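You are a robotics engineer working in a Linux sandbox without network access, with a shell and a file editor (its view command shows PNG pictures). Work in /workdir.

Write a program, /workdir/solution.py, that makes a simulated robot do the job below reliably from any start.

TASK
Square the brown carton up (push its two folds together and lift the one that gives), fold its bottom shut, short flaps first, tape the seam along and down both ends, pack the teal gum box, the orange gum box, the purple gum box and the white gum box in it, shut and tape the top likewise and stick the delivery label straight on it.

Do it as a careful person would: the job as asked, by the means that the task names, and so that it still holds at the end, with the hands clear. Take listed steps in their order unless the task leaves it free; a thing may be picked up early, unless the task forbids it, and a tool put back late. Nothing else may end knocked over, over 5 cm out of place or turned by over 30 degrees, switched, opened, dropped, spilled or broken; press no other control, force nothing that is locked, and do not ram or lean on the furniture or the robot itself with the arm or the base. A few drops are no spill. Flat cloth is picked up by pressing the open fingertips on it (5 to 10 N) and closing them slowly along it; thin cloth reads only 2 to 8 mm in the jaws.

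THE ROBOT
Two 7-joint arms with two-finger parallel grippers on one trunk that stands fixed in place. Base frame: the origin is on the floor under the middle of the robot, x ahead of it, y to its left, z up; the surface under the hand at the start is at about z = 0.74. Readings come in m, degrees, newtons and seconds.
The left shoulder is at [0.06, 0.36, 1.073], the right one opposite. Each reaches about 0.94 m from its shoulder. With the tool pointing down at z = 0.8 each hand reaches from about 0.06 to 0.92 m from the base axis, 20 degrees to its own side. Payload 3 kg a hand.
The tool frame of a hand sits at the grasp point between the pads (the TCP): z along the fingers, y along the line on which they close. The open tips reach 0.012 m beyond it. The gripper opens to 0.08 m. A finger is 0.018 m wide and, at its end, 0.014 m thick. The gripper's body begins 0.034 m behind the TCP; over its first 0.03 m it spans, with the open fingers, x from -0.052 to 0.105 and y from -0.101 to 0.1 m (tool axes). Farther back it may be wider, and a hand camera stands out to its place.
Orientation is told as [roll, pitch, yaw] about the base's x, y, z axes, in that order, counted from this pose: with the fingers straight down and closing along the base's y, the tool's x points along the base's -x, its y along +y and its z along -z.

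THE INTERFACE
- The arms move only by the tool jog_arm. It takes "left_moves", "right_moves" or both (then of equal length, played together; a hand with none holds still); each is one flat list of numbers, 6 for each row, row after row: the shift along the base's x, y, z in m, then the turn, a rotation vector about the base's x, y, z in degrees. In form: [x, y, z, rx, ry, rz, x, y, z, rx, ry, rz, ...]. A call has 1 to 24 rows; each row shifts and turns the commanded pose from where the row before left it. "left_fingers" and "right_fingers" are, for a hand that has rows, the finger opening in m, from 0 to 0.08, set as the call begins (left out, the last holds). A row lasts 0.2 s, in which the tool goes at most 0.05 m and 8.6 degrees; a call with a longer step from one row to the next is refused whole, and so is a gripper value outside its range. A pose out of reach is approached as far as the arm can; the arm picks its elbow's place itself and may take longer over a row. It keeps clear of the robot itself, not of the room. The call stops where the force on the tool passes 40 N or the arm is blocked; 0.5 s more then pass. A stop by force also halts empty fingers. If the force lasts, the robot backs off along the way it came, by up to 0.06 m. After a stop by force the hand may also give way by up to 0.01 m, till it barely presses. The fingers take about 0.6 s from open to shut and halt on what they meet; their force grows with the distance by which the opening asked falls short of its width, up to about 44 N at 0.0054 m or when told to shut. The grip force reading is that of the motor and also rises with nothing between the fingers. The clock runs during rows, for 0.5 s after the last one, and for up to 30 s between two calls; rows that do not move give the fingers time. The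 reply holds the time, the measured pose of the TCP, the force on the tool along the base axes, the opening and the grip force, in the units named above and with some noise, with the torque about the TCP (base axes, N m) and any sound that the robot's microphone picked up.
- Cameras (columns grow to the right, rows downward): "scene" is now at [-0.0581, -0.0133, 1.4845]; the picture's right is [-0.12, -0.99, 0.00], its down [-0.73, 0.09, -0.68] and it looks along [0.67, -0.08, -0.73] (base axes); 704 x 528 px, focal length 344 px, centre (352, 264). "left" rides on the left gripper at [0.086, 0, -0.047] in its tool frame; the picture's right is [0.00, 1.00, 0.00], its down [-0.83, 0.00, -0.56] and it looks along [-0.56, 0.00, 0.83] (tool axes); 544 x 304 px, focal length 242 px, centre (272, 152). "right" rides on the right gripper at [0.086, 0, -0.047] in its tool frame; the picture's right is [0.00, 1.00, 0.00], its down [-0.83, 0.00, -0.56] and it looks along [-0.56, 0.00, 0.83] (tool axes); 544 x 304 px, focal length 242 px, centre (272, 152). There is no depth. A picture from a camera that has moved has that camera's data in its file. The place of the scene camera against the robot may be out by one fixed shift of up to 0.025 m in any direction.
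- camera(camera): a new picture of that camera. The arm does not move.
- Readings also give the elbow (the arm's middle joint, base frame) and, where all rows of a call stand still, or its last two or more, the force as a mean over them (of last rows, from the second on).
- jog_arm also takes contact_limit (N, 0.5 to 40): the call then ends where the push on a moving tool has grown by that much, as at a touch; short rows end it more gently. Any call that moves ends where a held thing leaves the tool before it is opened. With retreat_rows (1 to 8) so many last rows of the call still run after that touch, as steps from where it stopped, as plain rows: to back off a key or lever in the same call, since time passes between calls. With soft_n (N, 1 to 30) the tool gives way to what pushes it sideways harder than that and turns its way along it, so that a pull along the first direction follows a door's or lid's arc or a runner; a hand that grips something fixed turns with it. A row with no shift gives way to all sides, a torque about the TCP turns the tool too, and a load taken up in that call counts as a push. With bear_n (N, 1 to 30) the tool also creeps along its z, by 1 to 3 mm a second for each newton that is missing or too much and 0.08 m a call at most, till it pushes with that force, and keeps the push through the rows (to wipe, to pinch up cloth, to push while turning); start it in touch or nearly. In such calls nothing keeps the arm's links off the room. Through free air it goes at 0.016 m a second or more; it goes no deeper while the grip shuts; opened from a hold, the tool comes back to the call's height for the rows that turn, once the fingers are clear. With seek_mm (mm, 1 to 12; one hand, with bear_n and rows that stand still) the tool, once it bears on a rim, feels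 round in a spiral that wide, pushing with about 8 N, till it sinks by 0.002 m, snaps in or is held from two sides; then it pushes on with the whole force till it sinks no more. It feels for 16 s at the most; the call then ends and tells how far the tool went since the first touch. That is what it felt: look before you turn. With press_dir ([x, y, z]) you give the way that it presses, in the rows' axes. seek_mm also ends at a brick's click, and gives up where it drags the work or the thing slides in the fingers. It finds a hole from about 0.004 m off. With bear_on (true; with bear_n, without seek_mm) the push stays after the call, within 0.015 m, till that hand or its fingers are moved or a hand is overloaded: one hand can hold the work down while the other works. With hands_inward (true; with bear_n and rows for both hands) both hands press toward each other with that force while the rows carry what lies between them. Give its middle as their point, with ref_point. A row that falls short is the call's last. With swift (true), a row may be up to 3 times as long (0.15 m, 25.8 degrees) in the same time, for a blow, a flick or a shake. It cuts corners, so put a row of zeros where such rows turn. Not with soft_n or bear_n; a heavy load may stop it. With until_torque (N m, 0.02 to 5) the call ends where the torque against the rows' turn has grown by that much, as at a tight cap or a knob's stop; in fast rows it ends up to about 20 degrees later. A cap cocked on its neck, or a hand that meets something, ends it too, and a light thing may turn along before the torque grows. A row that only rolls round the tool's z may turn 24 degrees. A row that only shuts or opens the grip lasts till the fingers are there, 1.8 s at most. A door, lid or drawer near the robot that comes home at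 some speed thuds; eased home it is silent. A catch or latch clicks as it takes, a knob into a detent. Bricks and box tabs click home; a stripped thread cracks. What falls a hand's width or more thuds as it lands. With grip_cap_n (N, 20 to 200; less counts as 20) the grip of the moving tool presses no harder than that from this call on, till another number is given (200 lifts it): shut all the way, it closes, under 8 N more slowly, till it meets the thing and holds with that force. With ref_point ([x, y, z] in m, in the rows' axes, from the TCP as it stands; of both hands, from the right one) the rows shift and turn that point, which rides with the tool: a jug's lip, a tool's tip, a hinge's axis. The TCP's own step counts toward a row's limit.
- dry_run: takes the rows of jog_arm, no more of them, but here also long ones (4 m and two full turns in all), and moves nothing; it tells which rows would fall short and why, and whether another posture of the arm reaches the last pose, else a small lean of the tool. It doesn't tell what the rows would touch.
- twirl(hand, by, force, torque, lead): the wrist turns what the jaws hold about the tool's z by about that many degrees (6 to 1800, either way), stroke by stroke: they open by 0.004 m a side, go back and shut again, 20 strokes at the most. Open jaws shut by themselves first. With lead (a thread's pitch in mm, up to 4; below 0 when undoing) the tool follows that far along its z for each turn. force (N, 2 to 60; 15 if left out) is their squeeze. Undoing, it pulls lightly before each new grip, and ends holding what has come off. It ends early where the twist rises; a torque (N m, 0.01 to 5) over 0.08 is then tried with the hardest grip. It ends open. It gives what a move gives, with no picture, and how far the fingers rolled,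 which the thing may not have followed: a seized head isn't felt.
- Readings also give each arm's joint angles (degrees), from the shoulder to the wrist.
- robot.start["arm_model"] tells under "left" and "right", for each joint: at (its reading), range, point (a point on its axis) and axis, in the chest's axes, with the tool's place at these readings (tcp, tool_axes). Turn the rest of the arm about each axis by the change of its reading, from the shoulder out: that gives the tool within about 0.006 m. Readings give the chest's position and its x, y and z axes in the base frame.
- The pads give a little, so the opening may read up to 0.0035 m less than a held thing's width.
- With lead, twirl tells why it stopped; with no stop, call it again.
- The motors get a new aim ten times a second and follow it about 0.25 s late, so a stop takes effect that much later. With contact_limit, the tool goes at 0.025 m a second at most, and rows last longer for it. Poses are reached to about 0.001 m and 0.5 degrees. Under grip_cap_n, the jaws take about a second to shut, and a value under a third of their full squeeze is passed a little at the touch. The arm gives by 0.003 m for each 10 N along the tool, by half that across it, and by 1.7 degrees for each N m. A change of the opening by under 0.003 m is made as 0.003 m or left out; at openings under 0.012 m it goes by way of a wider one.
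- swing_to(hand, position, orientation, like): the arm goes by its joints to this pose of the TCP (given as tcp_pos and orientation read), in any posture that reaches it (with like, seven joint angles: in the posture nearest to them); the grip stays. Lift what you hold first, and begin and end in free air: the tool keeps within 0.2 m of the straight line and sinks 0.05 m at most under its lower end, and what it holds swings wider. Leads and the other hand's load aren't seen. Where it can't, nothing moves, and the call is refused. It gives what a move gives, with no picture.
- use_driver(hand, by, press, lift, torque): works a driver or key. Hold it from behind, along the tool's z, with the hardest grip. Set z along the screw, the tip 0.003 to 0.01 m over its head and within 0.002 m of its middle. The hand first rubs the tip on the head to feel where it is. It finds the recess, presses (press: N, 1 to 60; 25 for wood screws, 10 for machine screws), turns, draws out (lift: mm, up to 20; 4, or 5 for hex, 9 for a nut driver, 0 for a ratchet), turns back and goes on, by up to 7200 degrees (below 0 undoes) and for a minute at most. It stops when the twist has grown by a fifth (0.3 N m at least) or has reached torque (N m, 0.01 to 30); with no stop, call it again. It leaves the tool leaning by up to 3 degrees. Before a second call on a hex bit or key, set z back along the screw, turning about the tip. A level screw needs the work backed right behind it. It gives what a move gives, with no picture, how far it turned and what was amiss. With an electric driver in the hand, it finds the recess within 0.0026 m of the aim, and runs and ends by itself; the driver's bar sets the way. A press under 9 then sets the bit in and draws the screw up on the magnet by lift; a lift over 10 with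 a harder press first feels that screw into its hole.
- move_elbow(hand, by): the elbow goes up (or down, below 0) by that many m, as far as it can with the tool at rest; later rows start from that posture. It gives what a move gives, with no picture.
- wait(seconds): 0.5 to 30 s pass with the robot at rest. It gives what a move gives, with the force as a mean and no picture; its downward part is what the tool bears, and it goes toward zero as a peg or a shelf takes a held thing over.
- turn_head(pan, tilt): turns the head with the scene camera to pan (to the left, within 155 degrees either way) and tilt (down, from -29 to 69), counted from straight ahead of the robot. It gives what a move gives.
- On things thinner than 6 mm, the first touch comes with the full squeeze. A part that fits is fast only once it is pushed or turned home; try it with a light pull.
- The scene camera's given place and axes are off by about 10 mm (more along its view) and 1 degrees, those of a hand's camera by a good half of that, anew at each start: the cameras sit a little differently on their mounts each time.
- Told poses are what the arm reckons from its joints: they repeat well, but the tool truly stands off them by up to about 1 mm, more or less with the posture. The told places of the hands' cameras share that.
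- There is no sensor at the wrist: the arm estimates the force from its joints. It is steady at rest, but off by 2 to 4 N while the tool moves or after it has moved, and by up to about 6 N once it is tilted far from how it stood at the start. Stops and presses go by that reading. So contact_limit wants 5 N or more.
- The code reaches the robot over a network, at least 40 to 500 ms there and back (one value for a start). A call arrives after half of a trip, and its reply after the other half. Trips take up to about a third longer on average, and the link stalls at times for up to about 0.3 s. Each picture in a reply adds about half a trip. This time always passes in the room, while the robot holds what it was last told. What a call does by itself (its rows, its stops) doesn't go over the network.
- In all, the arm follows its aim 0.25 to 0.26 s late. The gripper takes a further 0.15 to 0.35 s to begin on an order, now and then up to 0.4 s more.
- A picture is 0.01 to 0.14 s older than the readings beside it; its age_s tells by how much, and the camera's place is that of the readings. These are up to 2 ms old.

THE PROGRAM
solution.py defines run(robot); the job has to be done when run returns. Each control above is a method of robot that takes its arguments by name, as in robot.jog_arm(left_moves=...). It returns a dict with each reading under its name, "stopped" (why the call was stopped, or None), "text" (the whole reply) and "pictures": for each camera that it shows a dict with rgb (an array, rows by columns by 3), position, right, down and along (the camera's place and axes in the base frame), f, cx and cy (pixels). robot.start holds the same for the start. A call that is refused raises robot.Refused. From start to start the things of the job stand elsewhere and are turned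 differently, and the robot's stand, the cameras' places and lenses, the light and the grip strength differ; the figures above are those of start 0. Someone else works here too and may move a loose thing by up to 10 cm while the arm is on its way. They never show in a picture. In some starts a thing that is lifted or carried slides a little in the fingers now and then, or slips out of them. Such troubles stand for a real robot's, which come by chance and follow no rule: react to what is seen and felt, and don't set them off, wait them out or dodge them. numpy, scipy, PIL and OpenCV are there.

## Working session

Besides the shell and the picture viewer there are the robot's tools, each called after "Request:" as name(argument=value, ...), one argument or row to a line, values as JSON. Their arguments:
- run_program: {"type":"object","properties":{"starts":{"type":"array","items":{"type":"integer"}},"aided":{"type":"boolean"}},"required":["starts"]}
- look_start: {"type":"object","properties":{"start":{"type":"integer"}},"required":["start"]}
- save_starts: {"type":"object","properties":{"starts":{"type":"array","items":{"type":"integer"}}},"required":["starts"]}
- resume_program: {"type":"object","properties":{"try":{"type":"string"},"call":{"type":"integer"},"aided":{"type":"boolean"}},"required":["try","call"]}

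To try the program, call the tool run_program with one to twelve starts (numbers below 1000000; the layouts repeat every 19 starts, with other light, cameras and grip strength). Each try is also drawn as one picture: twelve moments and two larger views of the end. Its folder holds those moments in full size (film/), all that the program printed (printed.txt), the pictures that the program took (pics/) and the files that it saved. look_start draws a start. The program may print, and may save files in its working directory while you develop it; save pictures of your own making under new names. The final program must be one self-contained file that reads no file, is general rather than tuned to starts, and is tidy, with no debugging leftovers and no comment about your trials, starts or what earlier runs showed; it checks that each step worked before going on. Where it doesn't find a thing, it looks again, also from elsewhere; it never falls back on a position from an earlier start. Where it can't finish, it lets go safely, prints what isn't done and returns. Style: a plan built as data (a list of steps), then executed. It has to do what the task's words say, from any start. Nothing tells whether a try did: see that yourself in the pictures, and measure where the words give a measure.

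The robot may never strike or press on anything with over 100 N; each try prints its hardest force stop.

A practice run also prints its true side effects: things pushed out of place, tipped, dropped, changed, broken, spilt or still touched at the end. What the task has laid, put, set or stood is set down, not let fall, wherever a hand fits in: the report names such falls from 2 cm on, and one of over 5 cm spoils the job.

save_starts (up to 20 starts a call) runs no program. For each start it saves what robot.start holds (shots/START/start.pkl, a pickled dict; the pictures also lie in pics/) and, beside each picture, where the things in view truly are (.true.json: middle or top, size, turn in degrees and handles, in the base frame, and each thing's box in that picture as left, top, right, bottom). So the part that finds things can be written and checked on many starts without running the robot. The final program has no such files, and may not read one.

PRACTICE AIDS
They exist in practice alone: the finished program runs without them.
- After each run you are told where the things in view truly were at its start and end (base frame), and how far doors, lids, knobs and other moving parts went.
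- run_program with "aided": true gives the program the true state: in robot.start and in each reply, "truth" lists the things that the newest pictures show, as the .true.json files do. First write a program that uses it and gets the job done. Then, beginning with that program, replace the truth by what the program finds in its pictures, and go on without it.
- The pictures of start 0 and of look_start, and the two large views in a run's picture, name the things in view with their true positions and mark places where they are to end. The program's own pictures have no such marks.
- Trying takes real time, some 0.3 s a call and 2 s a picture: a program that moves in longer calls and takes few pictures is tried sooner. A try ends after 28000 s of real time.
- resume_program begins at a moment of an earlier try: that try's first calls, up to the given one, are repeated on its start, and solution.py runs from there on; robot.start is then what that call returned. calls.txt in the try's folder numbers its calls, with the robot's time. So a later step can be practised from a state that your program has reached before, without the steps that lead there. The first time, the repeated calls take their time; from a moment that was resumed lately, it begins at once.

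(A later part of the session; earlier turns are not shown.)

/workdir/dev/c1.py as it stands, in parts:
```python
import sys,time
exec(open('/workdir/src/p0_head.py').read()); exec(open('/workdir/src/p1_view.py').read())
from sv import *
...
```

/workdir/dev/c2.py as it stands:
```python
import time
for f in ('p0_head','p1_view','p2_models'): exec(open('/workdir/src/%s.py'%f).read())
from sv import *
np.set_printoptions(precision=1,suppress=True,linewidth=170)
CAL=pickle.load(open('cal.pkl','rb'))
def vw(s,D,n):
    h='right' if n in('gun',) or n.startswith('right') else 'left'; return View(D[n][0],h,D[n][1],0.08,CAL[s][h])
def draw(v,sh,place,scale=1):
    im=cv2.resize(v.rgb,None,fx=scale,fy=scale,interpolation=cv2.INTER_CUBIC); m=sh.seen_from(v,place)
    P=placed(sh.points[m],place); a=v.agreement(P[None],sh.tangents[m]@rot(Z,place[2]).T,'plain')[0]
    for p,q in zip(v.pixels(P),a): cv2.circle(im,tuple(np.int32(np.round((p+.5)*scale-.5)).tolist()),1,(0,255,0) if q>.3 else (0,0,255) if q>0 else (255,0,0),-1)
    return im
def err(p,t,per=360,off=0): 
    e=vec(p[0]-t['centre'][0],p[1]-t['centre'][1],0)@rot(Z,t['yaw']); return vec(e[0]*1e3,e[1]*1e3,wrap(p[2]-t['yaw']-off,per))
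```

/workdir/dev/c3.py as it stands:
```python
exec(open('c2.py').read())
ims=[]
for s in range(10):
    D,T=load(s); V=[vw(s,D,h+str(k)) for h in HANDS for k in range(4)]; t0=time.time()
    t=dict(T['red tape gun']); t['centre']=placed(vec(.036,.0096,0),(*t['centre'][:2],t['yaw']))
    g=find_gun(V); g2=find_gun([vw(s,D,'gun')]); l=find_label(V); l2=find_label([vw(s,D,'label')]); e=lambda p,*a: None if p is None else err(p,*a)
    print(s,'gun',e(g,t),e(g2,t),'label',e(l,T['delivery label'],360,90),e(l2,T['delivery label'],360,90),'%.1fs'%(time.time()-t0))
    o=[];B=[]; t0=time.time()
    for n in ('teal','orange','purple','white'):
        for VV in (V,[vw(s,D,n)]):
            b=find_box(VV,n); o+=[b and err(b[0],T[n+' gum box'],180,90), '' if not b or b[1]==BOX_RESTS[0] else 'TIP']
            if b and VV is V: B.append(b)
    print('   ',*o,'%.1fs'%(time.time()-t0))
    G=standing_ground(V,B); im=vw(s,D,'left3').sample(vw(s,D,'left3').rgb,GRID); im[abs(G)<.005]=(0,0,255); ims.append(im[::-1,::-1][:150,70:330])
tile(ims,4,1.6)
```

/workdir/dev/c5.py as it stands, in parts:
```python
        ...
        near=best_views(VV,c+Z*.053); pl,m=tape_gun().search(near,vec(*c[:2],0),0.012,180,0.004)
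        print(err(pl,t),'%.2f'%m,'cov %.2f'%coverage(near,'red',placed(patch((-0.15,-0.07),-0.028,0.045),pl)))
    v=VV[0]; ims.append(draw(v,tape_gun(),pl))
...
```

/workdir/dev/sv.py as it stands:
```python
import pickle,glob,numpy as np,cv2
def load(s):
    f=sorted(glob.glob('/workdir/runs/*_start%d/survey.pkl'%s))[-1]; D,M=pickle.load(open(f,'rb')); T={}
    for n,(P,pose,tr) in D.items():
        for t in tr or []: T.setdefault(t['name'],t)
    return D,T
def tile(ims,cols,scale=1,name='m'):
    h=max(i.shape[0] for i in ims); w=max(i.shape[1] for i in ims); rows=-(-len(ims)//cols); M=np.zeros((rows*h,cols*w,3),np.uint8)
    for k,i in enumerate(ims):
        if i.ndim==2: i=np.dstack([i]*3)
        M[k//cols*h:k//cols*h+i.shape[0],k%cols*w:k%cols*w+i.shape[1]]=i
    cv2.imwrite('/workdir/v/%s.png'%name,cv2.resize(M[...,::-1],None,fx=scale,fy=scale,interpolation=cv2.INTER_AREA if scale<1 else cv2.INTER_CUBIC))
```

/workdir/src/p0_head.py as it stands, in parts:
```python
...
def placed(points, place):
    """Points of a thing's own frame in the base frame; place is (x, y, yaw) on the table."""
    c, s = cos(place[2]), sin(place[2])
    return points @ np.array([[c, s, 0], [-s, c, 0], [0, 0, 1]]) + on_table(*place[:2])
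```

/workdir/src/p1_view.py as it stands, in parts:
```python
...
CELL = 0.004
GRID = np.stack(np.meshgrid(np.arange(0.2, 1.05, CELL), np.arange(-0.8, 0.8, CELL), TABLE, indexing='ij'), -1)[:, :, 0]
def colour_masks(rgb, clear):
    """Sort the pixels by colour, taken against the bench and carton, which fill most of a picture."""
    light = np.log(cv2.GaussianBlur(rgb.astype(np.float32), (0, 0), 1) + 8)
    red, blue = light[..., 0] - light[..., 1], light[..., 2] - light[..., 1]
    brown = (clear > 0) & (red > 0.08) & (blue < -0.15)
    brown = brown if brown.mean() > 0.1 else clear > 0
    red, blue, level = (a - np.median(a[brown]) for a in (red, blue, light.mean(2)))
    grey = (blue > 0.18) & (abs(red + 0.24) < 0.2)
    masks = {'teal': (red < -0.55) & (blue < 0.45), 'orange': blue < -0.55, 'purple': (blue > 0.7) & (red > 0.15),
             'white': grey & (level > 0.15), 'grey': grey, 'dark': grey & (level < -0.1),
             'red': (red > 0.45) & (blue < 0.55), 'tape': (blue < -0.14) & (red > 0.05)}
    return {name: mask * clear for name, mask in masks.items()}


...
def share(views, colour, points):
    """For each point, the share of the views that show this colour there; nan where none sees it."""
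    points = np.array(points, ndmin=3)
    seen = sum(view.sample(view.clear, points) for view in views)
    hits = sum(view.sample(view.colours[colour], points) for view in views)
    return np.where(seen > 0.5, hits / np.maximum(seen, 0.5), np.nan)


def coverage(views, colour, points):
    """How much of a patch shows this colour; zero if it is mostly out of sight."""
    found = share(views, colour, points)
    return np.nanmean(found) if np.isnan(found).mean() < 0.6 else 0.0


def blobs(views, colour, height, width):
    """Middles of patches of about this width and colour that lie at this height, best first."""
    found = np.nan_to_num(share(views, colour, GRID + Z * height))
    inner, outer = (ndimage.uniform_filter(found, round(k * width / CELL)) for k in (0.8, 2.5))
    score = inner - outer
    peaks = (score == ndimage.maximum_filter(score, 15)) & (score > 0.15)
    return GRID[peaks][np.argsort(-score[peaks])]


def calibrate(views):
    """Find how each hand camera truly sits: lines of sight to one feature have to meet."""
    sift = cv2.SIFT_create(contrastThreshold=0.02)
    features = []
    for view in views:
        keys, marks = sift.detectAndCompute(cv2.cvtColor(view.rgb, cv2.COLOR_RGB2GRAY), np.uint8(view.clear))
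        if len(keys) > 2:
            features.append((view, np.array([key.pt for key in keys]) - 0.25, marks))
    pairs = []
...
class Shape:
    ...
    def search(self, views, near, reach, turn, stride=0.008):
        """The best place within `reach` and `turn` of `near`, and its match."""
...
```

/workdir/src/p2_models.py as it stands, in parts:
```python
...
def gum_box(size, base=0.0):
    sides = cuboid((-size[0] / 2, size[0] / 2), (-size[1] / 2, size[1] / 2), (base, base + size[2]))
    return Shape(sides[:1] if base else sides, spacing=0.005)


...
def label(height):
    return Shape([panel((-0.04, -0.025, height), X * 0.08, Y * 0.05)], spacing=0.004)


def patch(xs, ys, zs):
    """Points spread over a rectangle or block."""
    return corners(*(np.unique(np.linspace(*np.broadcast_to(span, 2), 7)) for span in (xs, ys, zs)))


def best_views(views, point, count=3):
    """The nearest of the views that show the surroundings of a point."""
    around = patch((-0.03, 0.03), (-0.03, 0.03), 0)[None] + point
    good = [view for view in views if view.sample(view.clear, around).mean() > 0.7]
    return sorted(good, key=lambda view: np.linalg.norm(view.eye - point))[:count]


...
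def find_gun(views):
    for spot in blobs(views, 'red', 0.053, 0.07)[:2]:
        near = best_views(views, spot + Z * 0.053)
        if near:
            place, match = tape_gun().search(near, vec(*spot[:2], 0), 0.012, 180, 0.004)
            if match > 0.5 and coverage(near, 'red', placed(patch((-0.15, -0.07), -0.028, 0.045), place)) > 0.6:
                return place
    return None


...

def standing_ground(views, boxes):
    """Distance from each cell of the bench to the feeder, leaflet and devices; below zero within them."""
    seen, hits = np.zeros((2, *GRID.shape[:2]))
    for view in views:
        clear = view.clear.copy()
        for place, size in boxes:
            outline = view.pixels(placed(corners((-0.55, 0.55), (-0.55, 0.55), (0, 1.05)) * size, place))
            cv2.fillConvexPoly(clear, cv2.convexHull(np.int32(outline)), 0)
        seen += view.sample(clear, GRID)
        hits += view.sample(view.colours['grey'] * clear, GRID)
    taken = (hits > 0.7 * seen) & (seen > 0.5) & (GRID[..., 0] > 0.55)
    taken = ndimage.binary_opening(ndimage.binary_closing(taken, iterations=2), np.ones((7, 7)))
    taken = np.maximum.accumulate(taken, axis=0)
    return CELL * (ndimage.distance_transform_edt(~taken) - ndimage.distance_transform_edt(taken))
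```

View /workdir/v/lay.png

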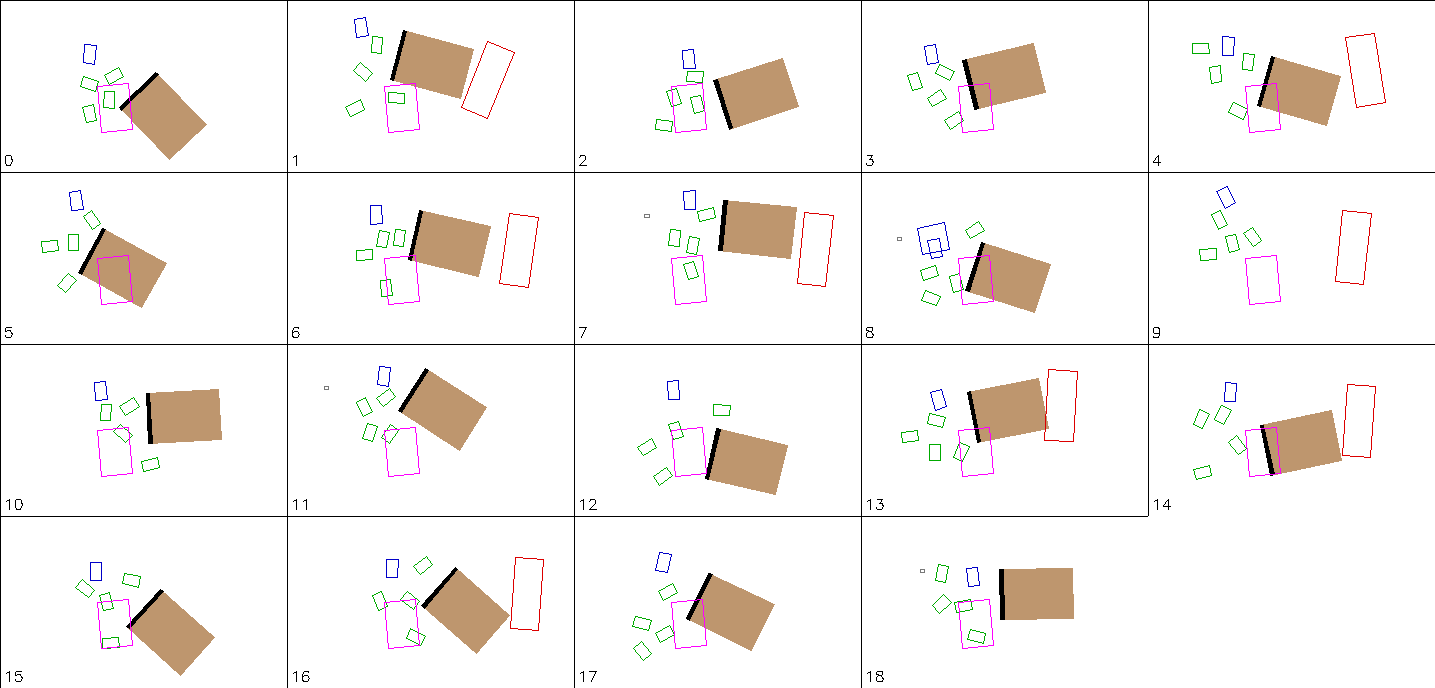

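View /workdir/v/m2.png

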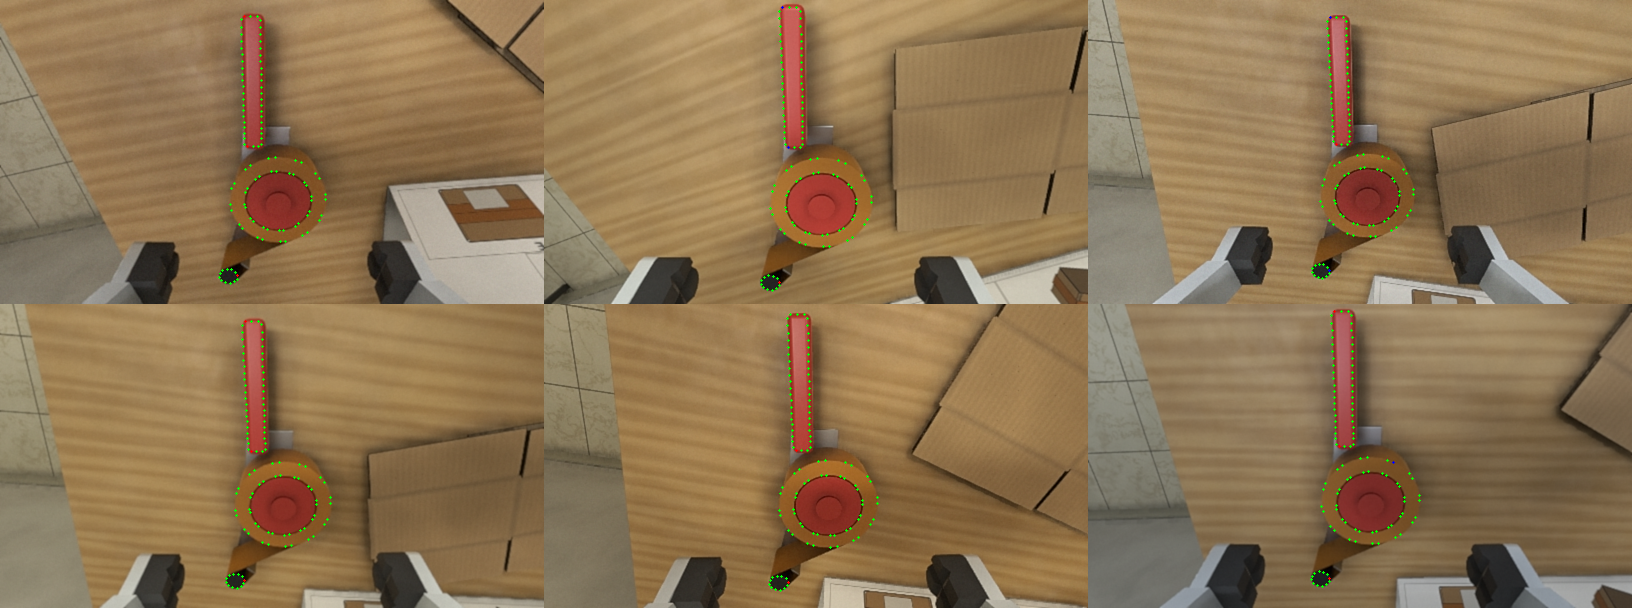

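```bash
cd /workdir/dev; cat > c6.py <<'E'
exec(open('c2.py').read())
ims=[]
s=0
D,T=load(s); V=[vw(s,D,h+str(k)) for h in HANDS for k in range(4)]
t=T['delivery label']; c=vec(*t['centre'])
for s in range(10):
  D,T=load(s); V=[vw(s,D,h+str(k)) for h in HANDS for k in range(4)]
  t=T['delivery label']; c=vec(*t['centre'])
  for VV in (V,[vw(s,D,'label')]):
    sp=blobs(VV,'white',LABEL_HEIGHT,0.05); print(s,[np.round((q-c)[:2]*1e3) for q in sp[:6]],end=' ')
    near=best_views(VV,c); pl,m=label(LABEL_HEIGHT).search(near,vec(*c[:2],0),0.025,90,0.005)
    beside = np.vstack([patch((0, 0.04), (q * 0.032, q * 0.05), LABEL_HEIGHT) for q in (1, -1)])
    print(err(pl,t,360,90),'%.2f'%m,'cov %.2f'%coverage(near,'dark',placed(beside,pl)))
s=0;D,T=load(s)
v=vw(0,D,'white'); t=T['white gum box']; c=vec(*t['centre'])
print([np.round((q-c)[:2]*1e3) for q in blobs([v],'white',0.036,0.045)])
pl,m=gum_box(BOX_RESTS[0]).search([v],vec(*c[:2],0),.02,90,.005); print(m,coverage([v],'white',placed(patch((-0.4, 0.4), (-0.4, 0.4), 1) * BOX_RESTS[0], pl)))
v2=vw(0,D,'left0')
tile([v.rgb,np.uint8(v.colours['white']*255),np.uint8(v.colours['grey']*255),v2.rgb,np.uint8(v2.colours['white']*255),np.uint8(v2.colours['dark']*255)],3,1)
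E
python3 c6.py
```

```text
0 [array([ 100., -842.]), array([  96., -834.]), array([  96., -842.]), array([  96., -838.]), array([  92., -834.]), array([  92., -838.])] [-1.1 -0.4 -0.1] 0.90 cov 1.00
0 [array([-16.,   2.]), array([-4.,  6.]), array([-8.,  6.]), array([-4.,  2.]), array([-8.,  2.]), array([-12.,   6.])] [-0.9 -0.4 -0. ] 0.93 cov 1.00
1 [array([11.,  3.]), array([11.,  7.]), array([ 59., 127.]), array([-509., -637.]), array([-513.,  -45.]), array([-517.,  119.])] [-0.3 -1.3  0.3] 0.86 cov 1.00
1 [array([11., -1.]), array([19.,  7.]), array([15.,  7.]), array([19.,  3.]), array([15.,  3.]), array([15., -1.])] [ 0.5 -0.5  0.1] 0.93 cov 1.00
2 [array([22.,  7.]), array([  26., -489.]), array([ 134., -757.]), array([106., 167.]), array([-278.,  119.]), array([ 34., 167.])] [-0.6  0.3  0.3] 0.88 cov 1.00
2 [array([ 34., 175.]), array([ 38., 175.]), array([  42., -105.]), array([-2., -1.]), array([-2.,  7.]), array([-2.,  3.])] [-0.7  0.1  0.4] 0.93 cov 1.00
3 [array([21.,  3.]), array([ 21., 307.]), array([ 85., 111.]), array([  9., 111.]), array([  85., -937.]), array([285., 199.])] [ 0.5 -0.5  0.2] 0.89 cov 1.00
3 [array([-115.,   55.]), array([21.,  3.]), array([21.,  7.]), array([ 93., 119.]), array([ 93., 123.]), array([ 93., 127.])] [ 0.7 -0.5  0.3] 0.94 cov 1.00
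4 [array([21.,  1.]), array([-471.,  -47.]), array([-471.,  -99.]), array([-475.,  -99.]), array([ 93., 153.]), array([ 33., 357.])] [-1.  -0.6 -0.5] 0.87 cov 1.00
4 [array([  41., -131.]), array([-79., -67.]), array([13.,  1.]), array([13.,  5.]), array([21., -3.]), array([17.,  5.])] [-0.5 -0.2 -0.4] 0.92 cov 1.00
5 [array([21.,  3.]), array([ 65., 139.]), array([-503., -633.]), array([129.,  43.]), array([-555., -165.]), array([-507.,  -33.])] [-0.2 -2.1  0.7] 0.89 cov 1.00
5 [array([21., -1.]), array([21.,  3.]), array([21.,  7.]), array([ -27., -153.]), array([ 33., 159.]), array([ -7., 135.])] [ 1.6 -0.2  0.5] 0.93 cov 1.00
6 [array([10., -4.]), array([  58., -824.]), array([ 82., 104.]), array([  -6., -832.]), array([190.,  96.]), array([ 10., 104.])] [-0.  -1.3  0. ] 0.90 cov 1.00
6 [array([22.,  4.]), array([22.,  0.]), array([ 90., 104.]), array([ 90., 100.]), array([ 90., 108.]), array([  6., 112.])] [-0.1 -1.1 -0. ] 0.93 cov 1.00
7 [array([19.,  7.]), array([-557.,   11.]), array([-509.,  139.]), array([ 63., 179.]), array([ -29., -485.]), array([ -9., 171.])] [-1.3 -2.  -0.5] 0.88 cov 1.00
7 [array([-81., -45.]), array([23.,  7.]), array([ 79., 175.]), array([ -17., -105.]), array([  91., -149.]), array([-13., 163.])] [-1.3 -0.6 -0.3] 0.91 cov 1.00
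8 [array([8., 3.]), array([116., 323.]), array([180., 127.]), array([104., 139.]), array([-104.,   27.]), array([ 196., -137.])] [ 1.  -0.6 -0.1] 0.90 cov 1.00
8 [array([-108.,   19.]), array([20.,  3.]), array([ 92., 103.]), array([180., 135.]), array([180., 131.]), array([ 104., -241.])] [ 0.2 -1.  -0. ] 0.93 cov 1.00
9 [array([14.,  8.]), array([ 50., 144.]), array([-518., -628.]), array([ -54., -888.]), array([-518.,  -24.]), array([-570., -132.])] [ 0.4 -0.4 -0. ] 0.88 cov 1.00
9 [array([-110.,   16.]), array([18.,  8.]), array([-22., 144.]), array([  -6., -116.]), array([  70., -136.]), array([ -14., -228.])] [ 0.5 -0.   0.3] 0.93 cov 1.00
[array([293., 120.]), array([293., 116.]), array([217., 344.]), array([-11.,  -4.]), array([-3.,  4.]), array([ 1., -4.]), array([-3., -4.]), array([-7., -4.]), array([1., 8.]), array([ 1., 12.]), array([ 1., 16.]), array([5., 8.]), array([ 5., 12.]), array([1., 4.]), array([1., 0.]), array([-3.,  0.]), array([ 301., -144.]), array([ 141., -104.]), array([149., -12.]), array([ 133., -156.]), array([221.,   8.]), array([165., 112.]), array([ 273., -368.]), array([ 121., -236.]), array([ 117., -268.]), array([ 61., 108.]), array([ 61., 112.]), array([ 61., 104.]), array([ 61., 100.]), array([61., 96.]), array([125., 208.]), array([ 49., 184.]), array([ 49., 196.]), array([ 49., 200.]), array([ 49., 188.]), array([ 49., 192.])]
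0.7229833487784456 0.9542411
```

View /workdir/v/m.png

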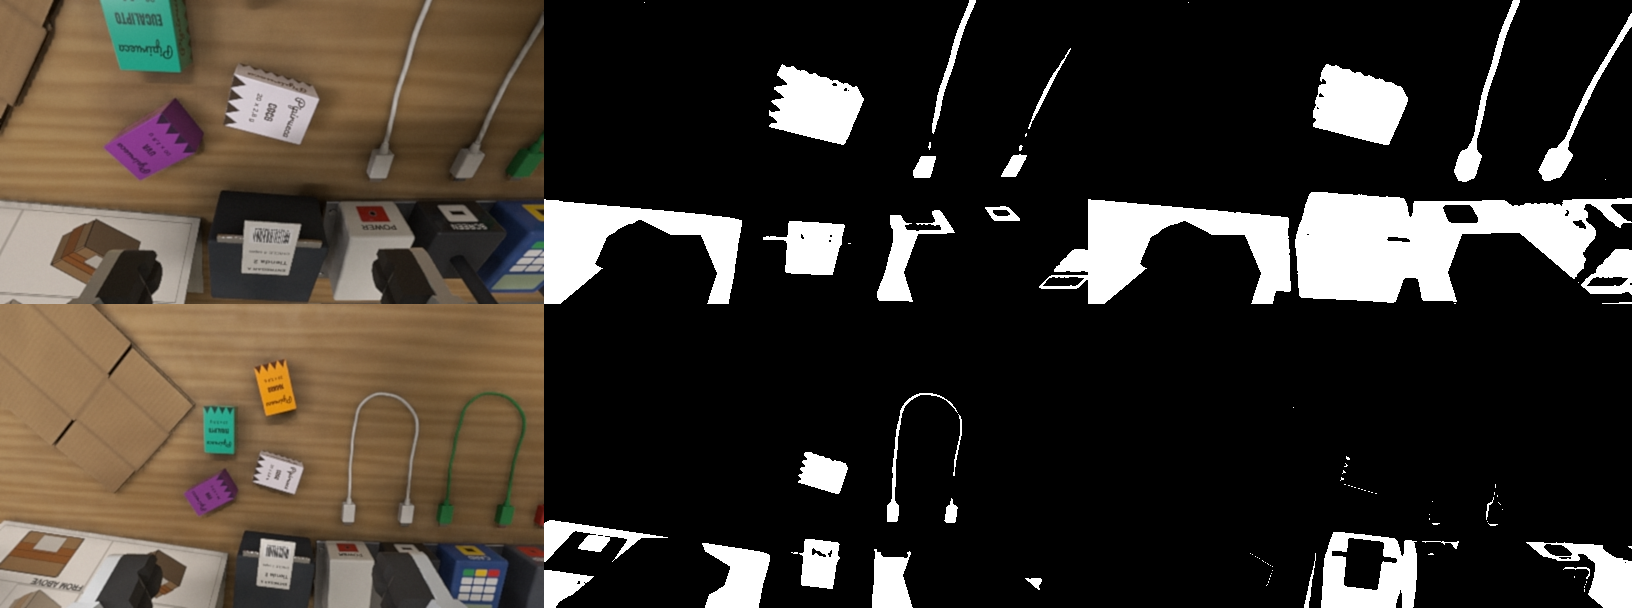

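```bash
cd /workdir/src; python3 - <<'E'
import re
p=open('p1_view.py').read()
a=p.index('def blobs('); b=p.index('def calibrate(')
p=p[:a]+'''def blobs(views, colour, height, width):
    """Middles of patches of about this width and colour that lie at this height, best first."""
    found = share(views, colour, GRID + Z * height)
    inner = ndimage.uniform_filter(np.nan_to_num(found), round(0.8 * width / CELL))
    outer = ndimage.uniform_filter(np.nan_to_num(found, nan=0.5), round(2.5 * width / CELL))
    score = ndimage.gaussian_filter(inner - outer, 2)
    peaks = (score == ndimage.maximum_filter(score, 15)) & (score > 0.15)
    return GRID[peaks][np.argsort(-score[peaks])]


'''+p[b:]
p=p.replace("""             'white': grey & (level > 0.15), 'grey': grey, 'dark': grey & (level < -0.1),
""","""             'white': grey & (level > 0.15), 'dark': grey & (level < -0.1), 'foreign': (blue > 0.18) | (abs(red) > 0.4),
""")
open('p1_view.py','w').write(p)
p=open('p2_models.py').read()
p=p.replace("if match > 0.5 and coverage(near, 'red', placed(patch((-0.15, -0.07), -0.028, 0.045), place)) > 0.6:","if match > 0.6:")
p=p.replace("view.colours['grey']","view.colours['foreign']")
p=p.replace("    taken = np.maximum.accumulate(taken, axis=0)\n","    taken = ndimage.grey_closing(np.maximum.accumulate(taken, axis=0), (1, 30))\n")
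p=p.replace("def standing_ground(views, boxes):","def standing_ground(views, boxes):")
open('p2_models.py','w').write(p)
E
cd ../dev; python3 c3.py; ls ../runs/037_start12/ ../runs/037_start12/pics | head -60; tail -5 ../runs/038_start12/calls.txt | cut -c1-300
```

```text
0 gun [ 0.3  0.1 -0.5] [ 0.2  0.  -0. ] label [-1.1 -0.4 -0.1] [-0.9 -0.4 -0.1] 1.1s
    [-0.7 -0.1 -0.9]  [-0.1  0.7 -0.7]  [-0.9 -0.3 -0.3]  [-1.  -0.4 -0.5]  [ 0.  -0.9 -0.3]  [-0.1 -0.6 -0.7]  [-0.8 -0.3  1.4]  [-0.3  0.1  1.6]  5.7s
1 gun [ 1.4  1.3 -0.4] [1.4 0.2 0.4] label [-0.3 -1.3  0.3] [ 0.6 -0.5 -0. ] 1.1s
    [0.4 0.2 0.2]  [-0.3  0.6  0.7]  [ 0.2 -0.4 -0.5]  [0.3 0.1 0.5]  [-0.  -1.3 -0.5]  [ 0.7 -1.5 -0.2]  [-1.2 -0.2 -0. ]  [-1.   0.1 -0.1]  2.4s
2 gun [ 2.  -1.1  0.3] [ 0.8 -1.7  0.6] label [-0.6  0.3  0.3] [-0.7  0.1  0.4] 1.1s
    [-0.7 -0.1 -0.1]  [-0.8 -0.3 -0.4]  [-0.2 -0.8  0.4]  [ 0.2 -0.7 -0.2]  [-0.3  0.8  0.6]  [-0.3  0.4  0.4]  [ 0.9 -0.4 -0. ]  [ 1.5 -0.2  0.7]  4.0s
3 gun [-0.  -0.7 -0.5] [ 0.4 -0.9  0. ] label [ 0.5 -0.4  0.3] [ 0.8 -0.6  0.3] 1.1s
    [ 0.9 -0.7  0.8]  [ 0.3 -0.7 -0.6]  [-0.1 -0.4 -0.5]  [-0.   0.3 -0.5]  [ 0.9 -0.4  0.4]  [ 0.8 -0.3  0.6]  [-0.7  0.7  1.1]  [-0.  -0.2  0.5]  2.9s
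4 gun [ 0.3  2.  -0.3] [0.3 1.6 0.5] label [-0.9 -0.6 -0.5] [-0.5 -0.2 -0.4] 1.1s
    [ 0.7 -0.9 -0. ]  [ 1.1 -0.4  0.9]  [-1.2 -1.   0.2]  [-0.6 -0.2 -0.3]  [ 0.7 -1.4  0.5]  [ 0.3 -0.3  0.5]  [-1.3 -1.1  0.1]  [-0.7 -0.6  0.4]  2.2s
5 gun [ 1.3 -1.1 -0.5] [ 0.8 -1.7  0. ] label [-0.2 -2.2  0.7] [ 1.6 -0.2  0.6] 1.1s
    [-1.8 -1.   0.6]  [-1.4 -1.   0.2]  [ 0.4 -1.6  0.6]  [1.2 0.3 0. ]  [1.  1.1 0.8]  [-0.3  1.5  0.3]  [-2.  -1.7  0.4]  [ 0.  -1.5  0.8]  2.3s
6 gun [-1.3  0.8 -0.2] [-0.8  1.1 -0.6] label [-0.  -1.3  0. ] [-0.2 -1.1 -0. ] 1.1s
    [-0.2  1.   0.1]  [0.3 0.3 0.5]  [-0.6 -0.6 -0.5]  [-0.4 -0.7 -0.7]  [ 0.4 -1.3 -0.5]  [ 0.3  0.4 -0.1]  [ 0.5 -1.1 -0.4]  [ 0.2 -0.6 -1.5]  5.6s
7 gun [-0.1  1.  -0.6] [-0.7  0.4 -0. ] label [-1.4 -2.  -0.5] [-1.3 -0.6 -0.2] 1.3s
    [ 3.1 -0.   0.6]  [ 1.6 -0.4 -0.2]  [-1.6 -2.4 -0.1]  [-0.6 -0.5  0.1]  [-2.4 -1.4 -1. ]  [-1.5  0.4 -0.5]  [-1.2  0.6  1. ]  [-1.4  1.6  0.7]  4.2s
8 gun [-0.6 -1.1 -0.7] [-0.1 -1.  -0.2] label [ 1.  -0.6 -0.1] [ 0.2 -1.   0. ] 1.2s
    [-0.2 -0.   0.4]  [0.5 0.1 0.2]  [-0.4 -0.  -0.3]  [ 1.   0.1 -0.2]  [-1.2  0.4 -0.2]  [-1.4  0.5 -0.4]  [-0.6 -1.6 -0.9]  [-0.5  0.1  0. ]  2.7s
9 gun [ 1.2 -0.4  0.4] [ 1.2 -1.3  0.7] label [ 0.5 -0.3 -0. ] [0.5 0.  0.3] 1.1s
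    [ 0.5 -0.5  0. ]  [0.6 0.2 0.1]  [-0.9 -1.   0.3]  [-0.4 -0.7  0.4]  [0.2 0.8 1.4]  [-1.   0.7  0.5]  [-1.1  0.9 -0.4]  [-1.3  0.3  0. ]  2.6s
../runs/037_start12/:
calls.txt
far_left.pkl
far_left.png
film
film.png
label_left.pkl
label_left.png
log.txt
near_left.pkl
near_left.png
pics
printed.txt
solution.py
top_left.pkl
top_left.png

../runs/037_start12/pics:
359_right.json
359_right.png
369_scene.json
369_scene.png
377_scene.json
377_scene.png
385_scene.json
385_scene.png
390_scene.json
390_scene.png
397_scene.json
397_scene.png
406_scene.json
406_scene.png
408_scene.json
408_scene.png
410_scene.json
410_scene.png
413_scene.json
413_scene.png
423_left.json
423_left.png
426_left.json
426_left.png
430_left.json
430_left.png
432_left.json
432_left.png
408 743.7 s camera
409 746.2 s jog_arm
410 746.3 s camera
411 748.9 s jog_arm
412 749.0 s camera
```

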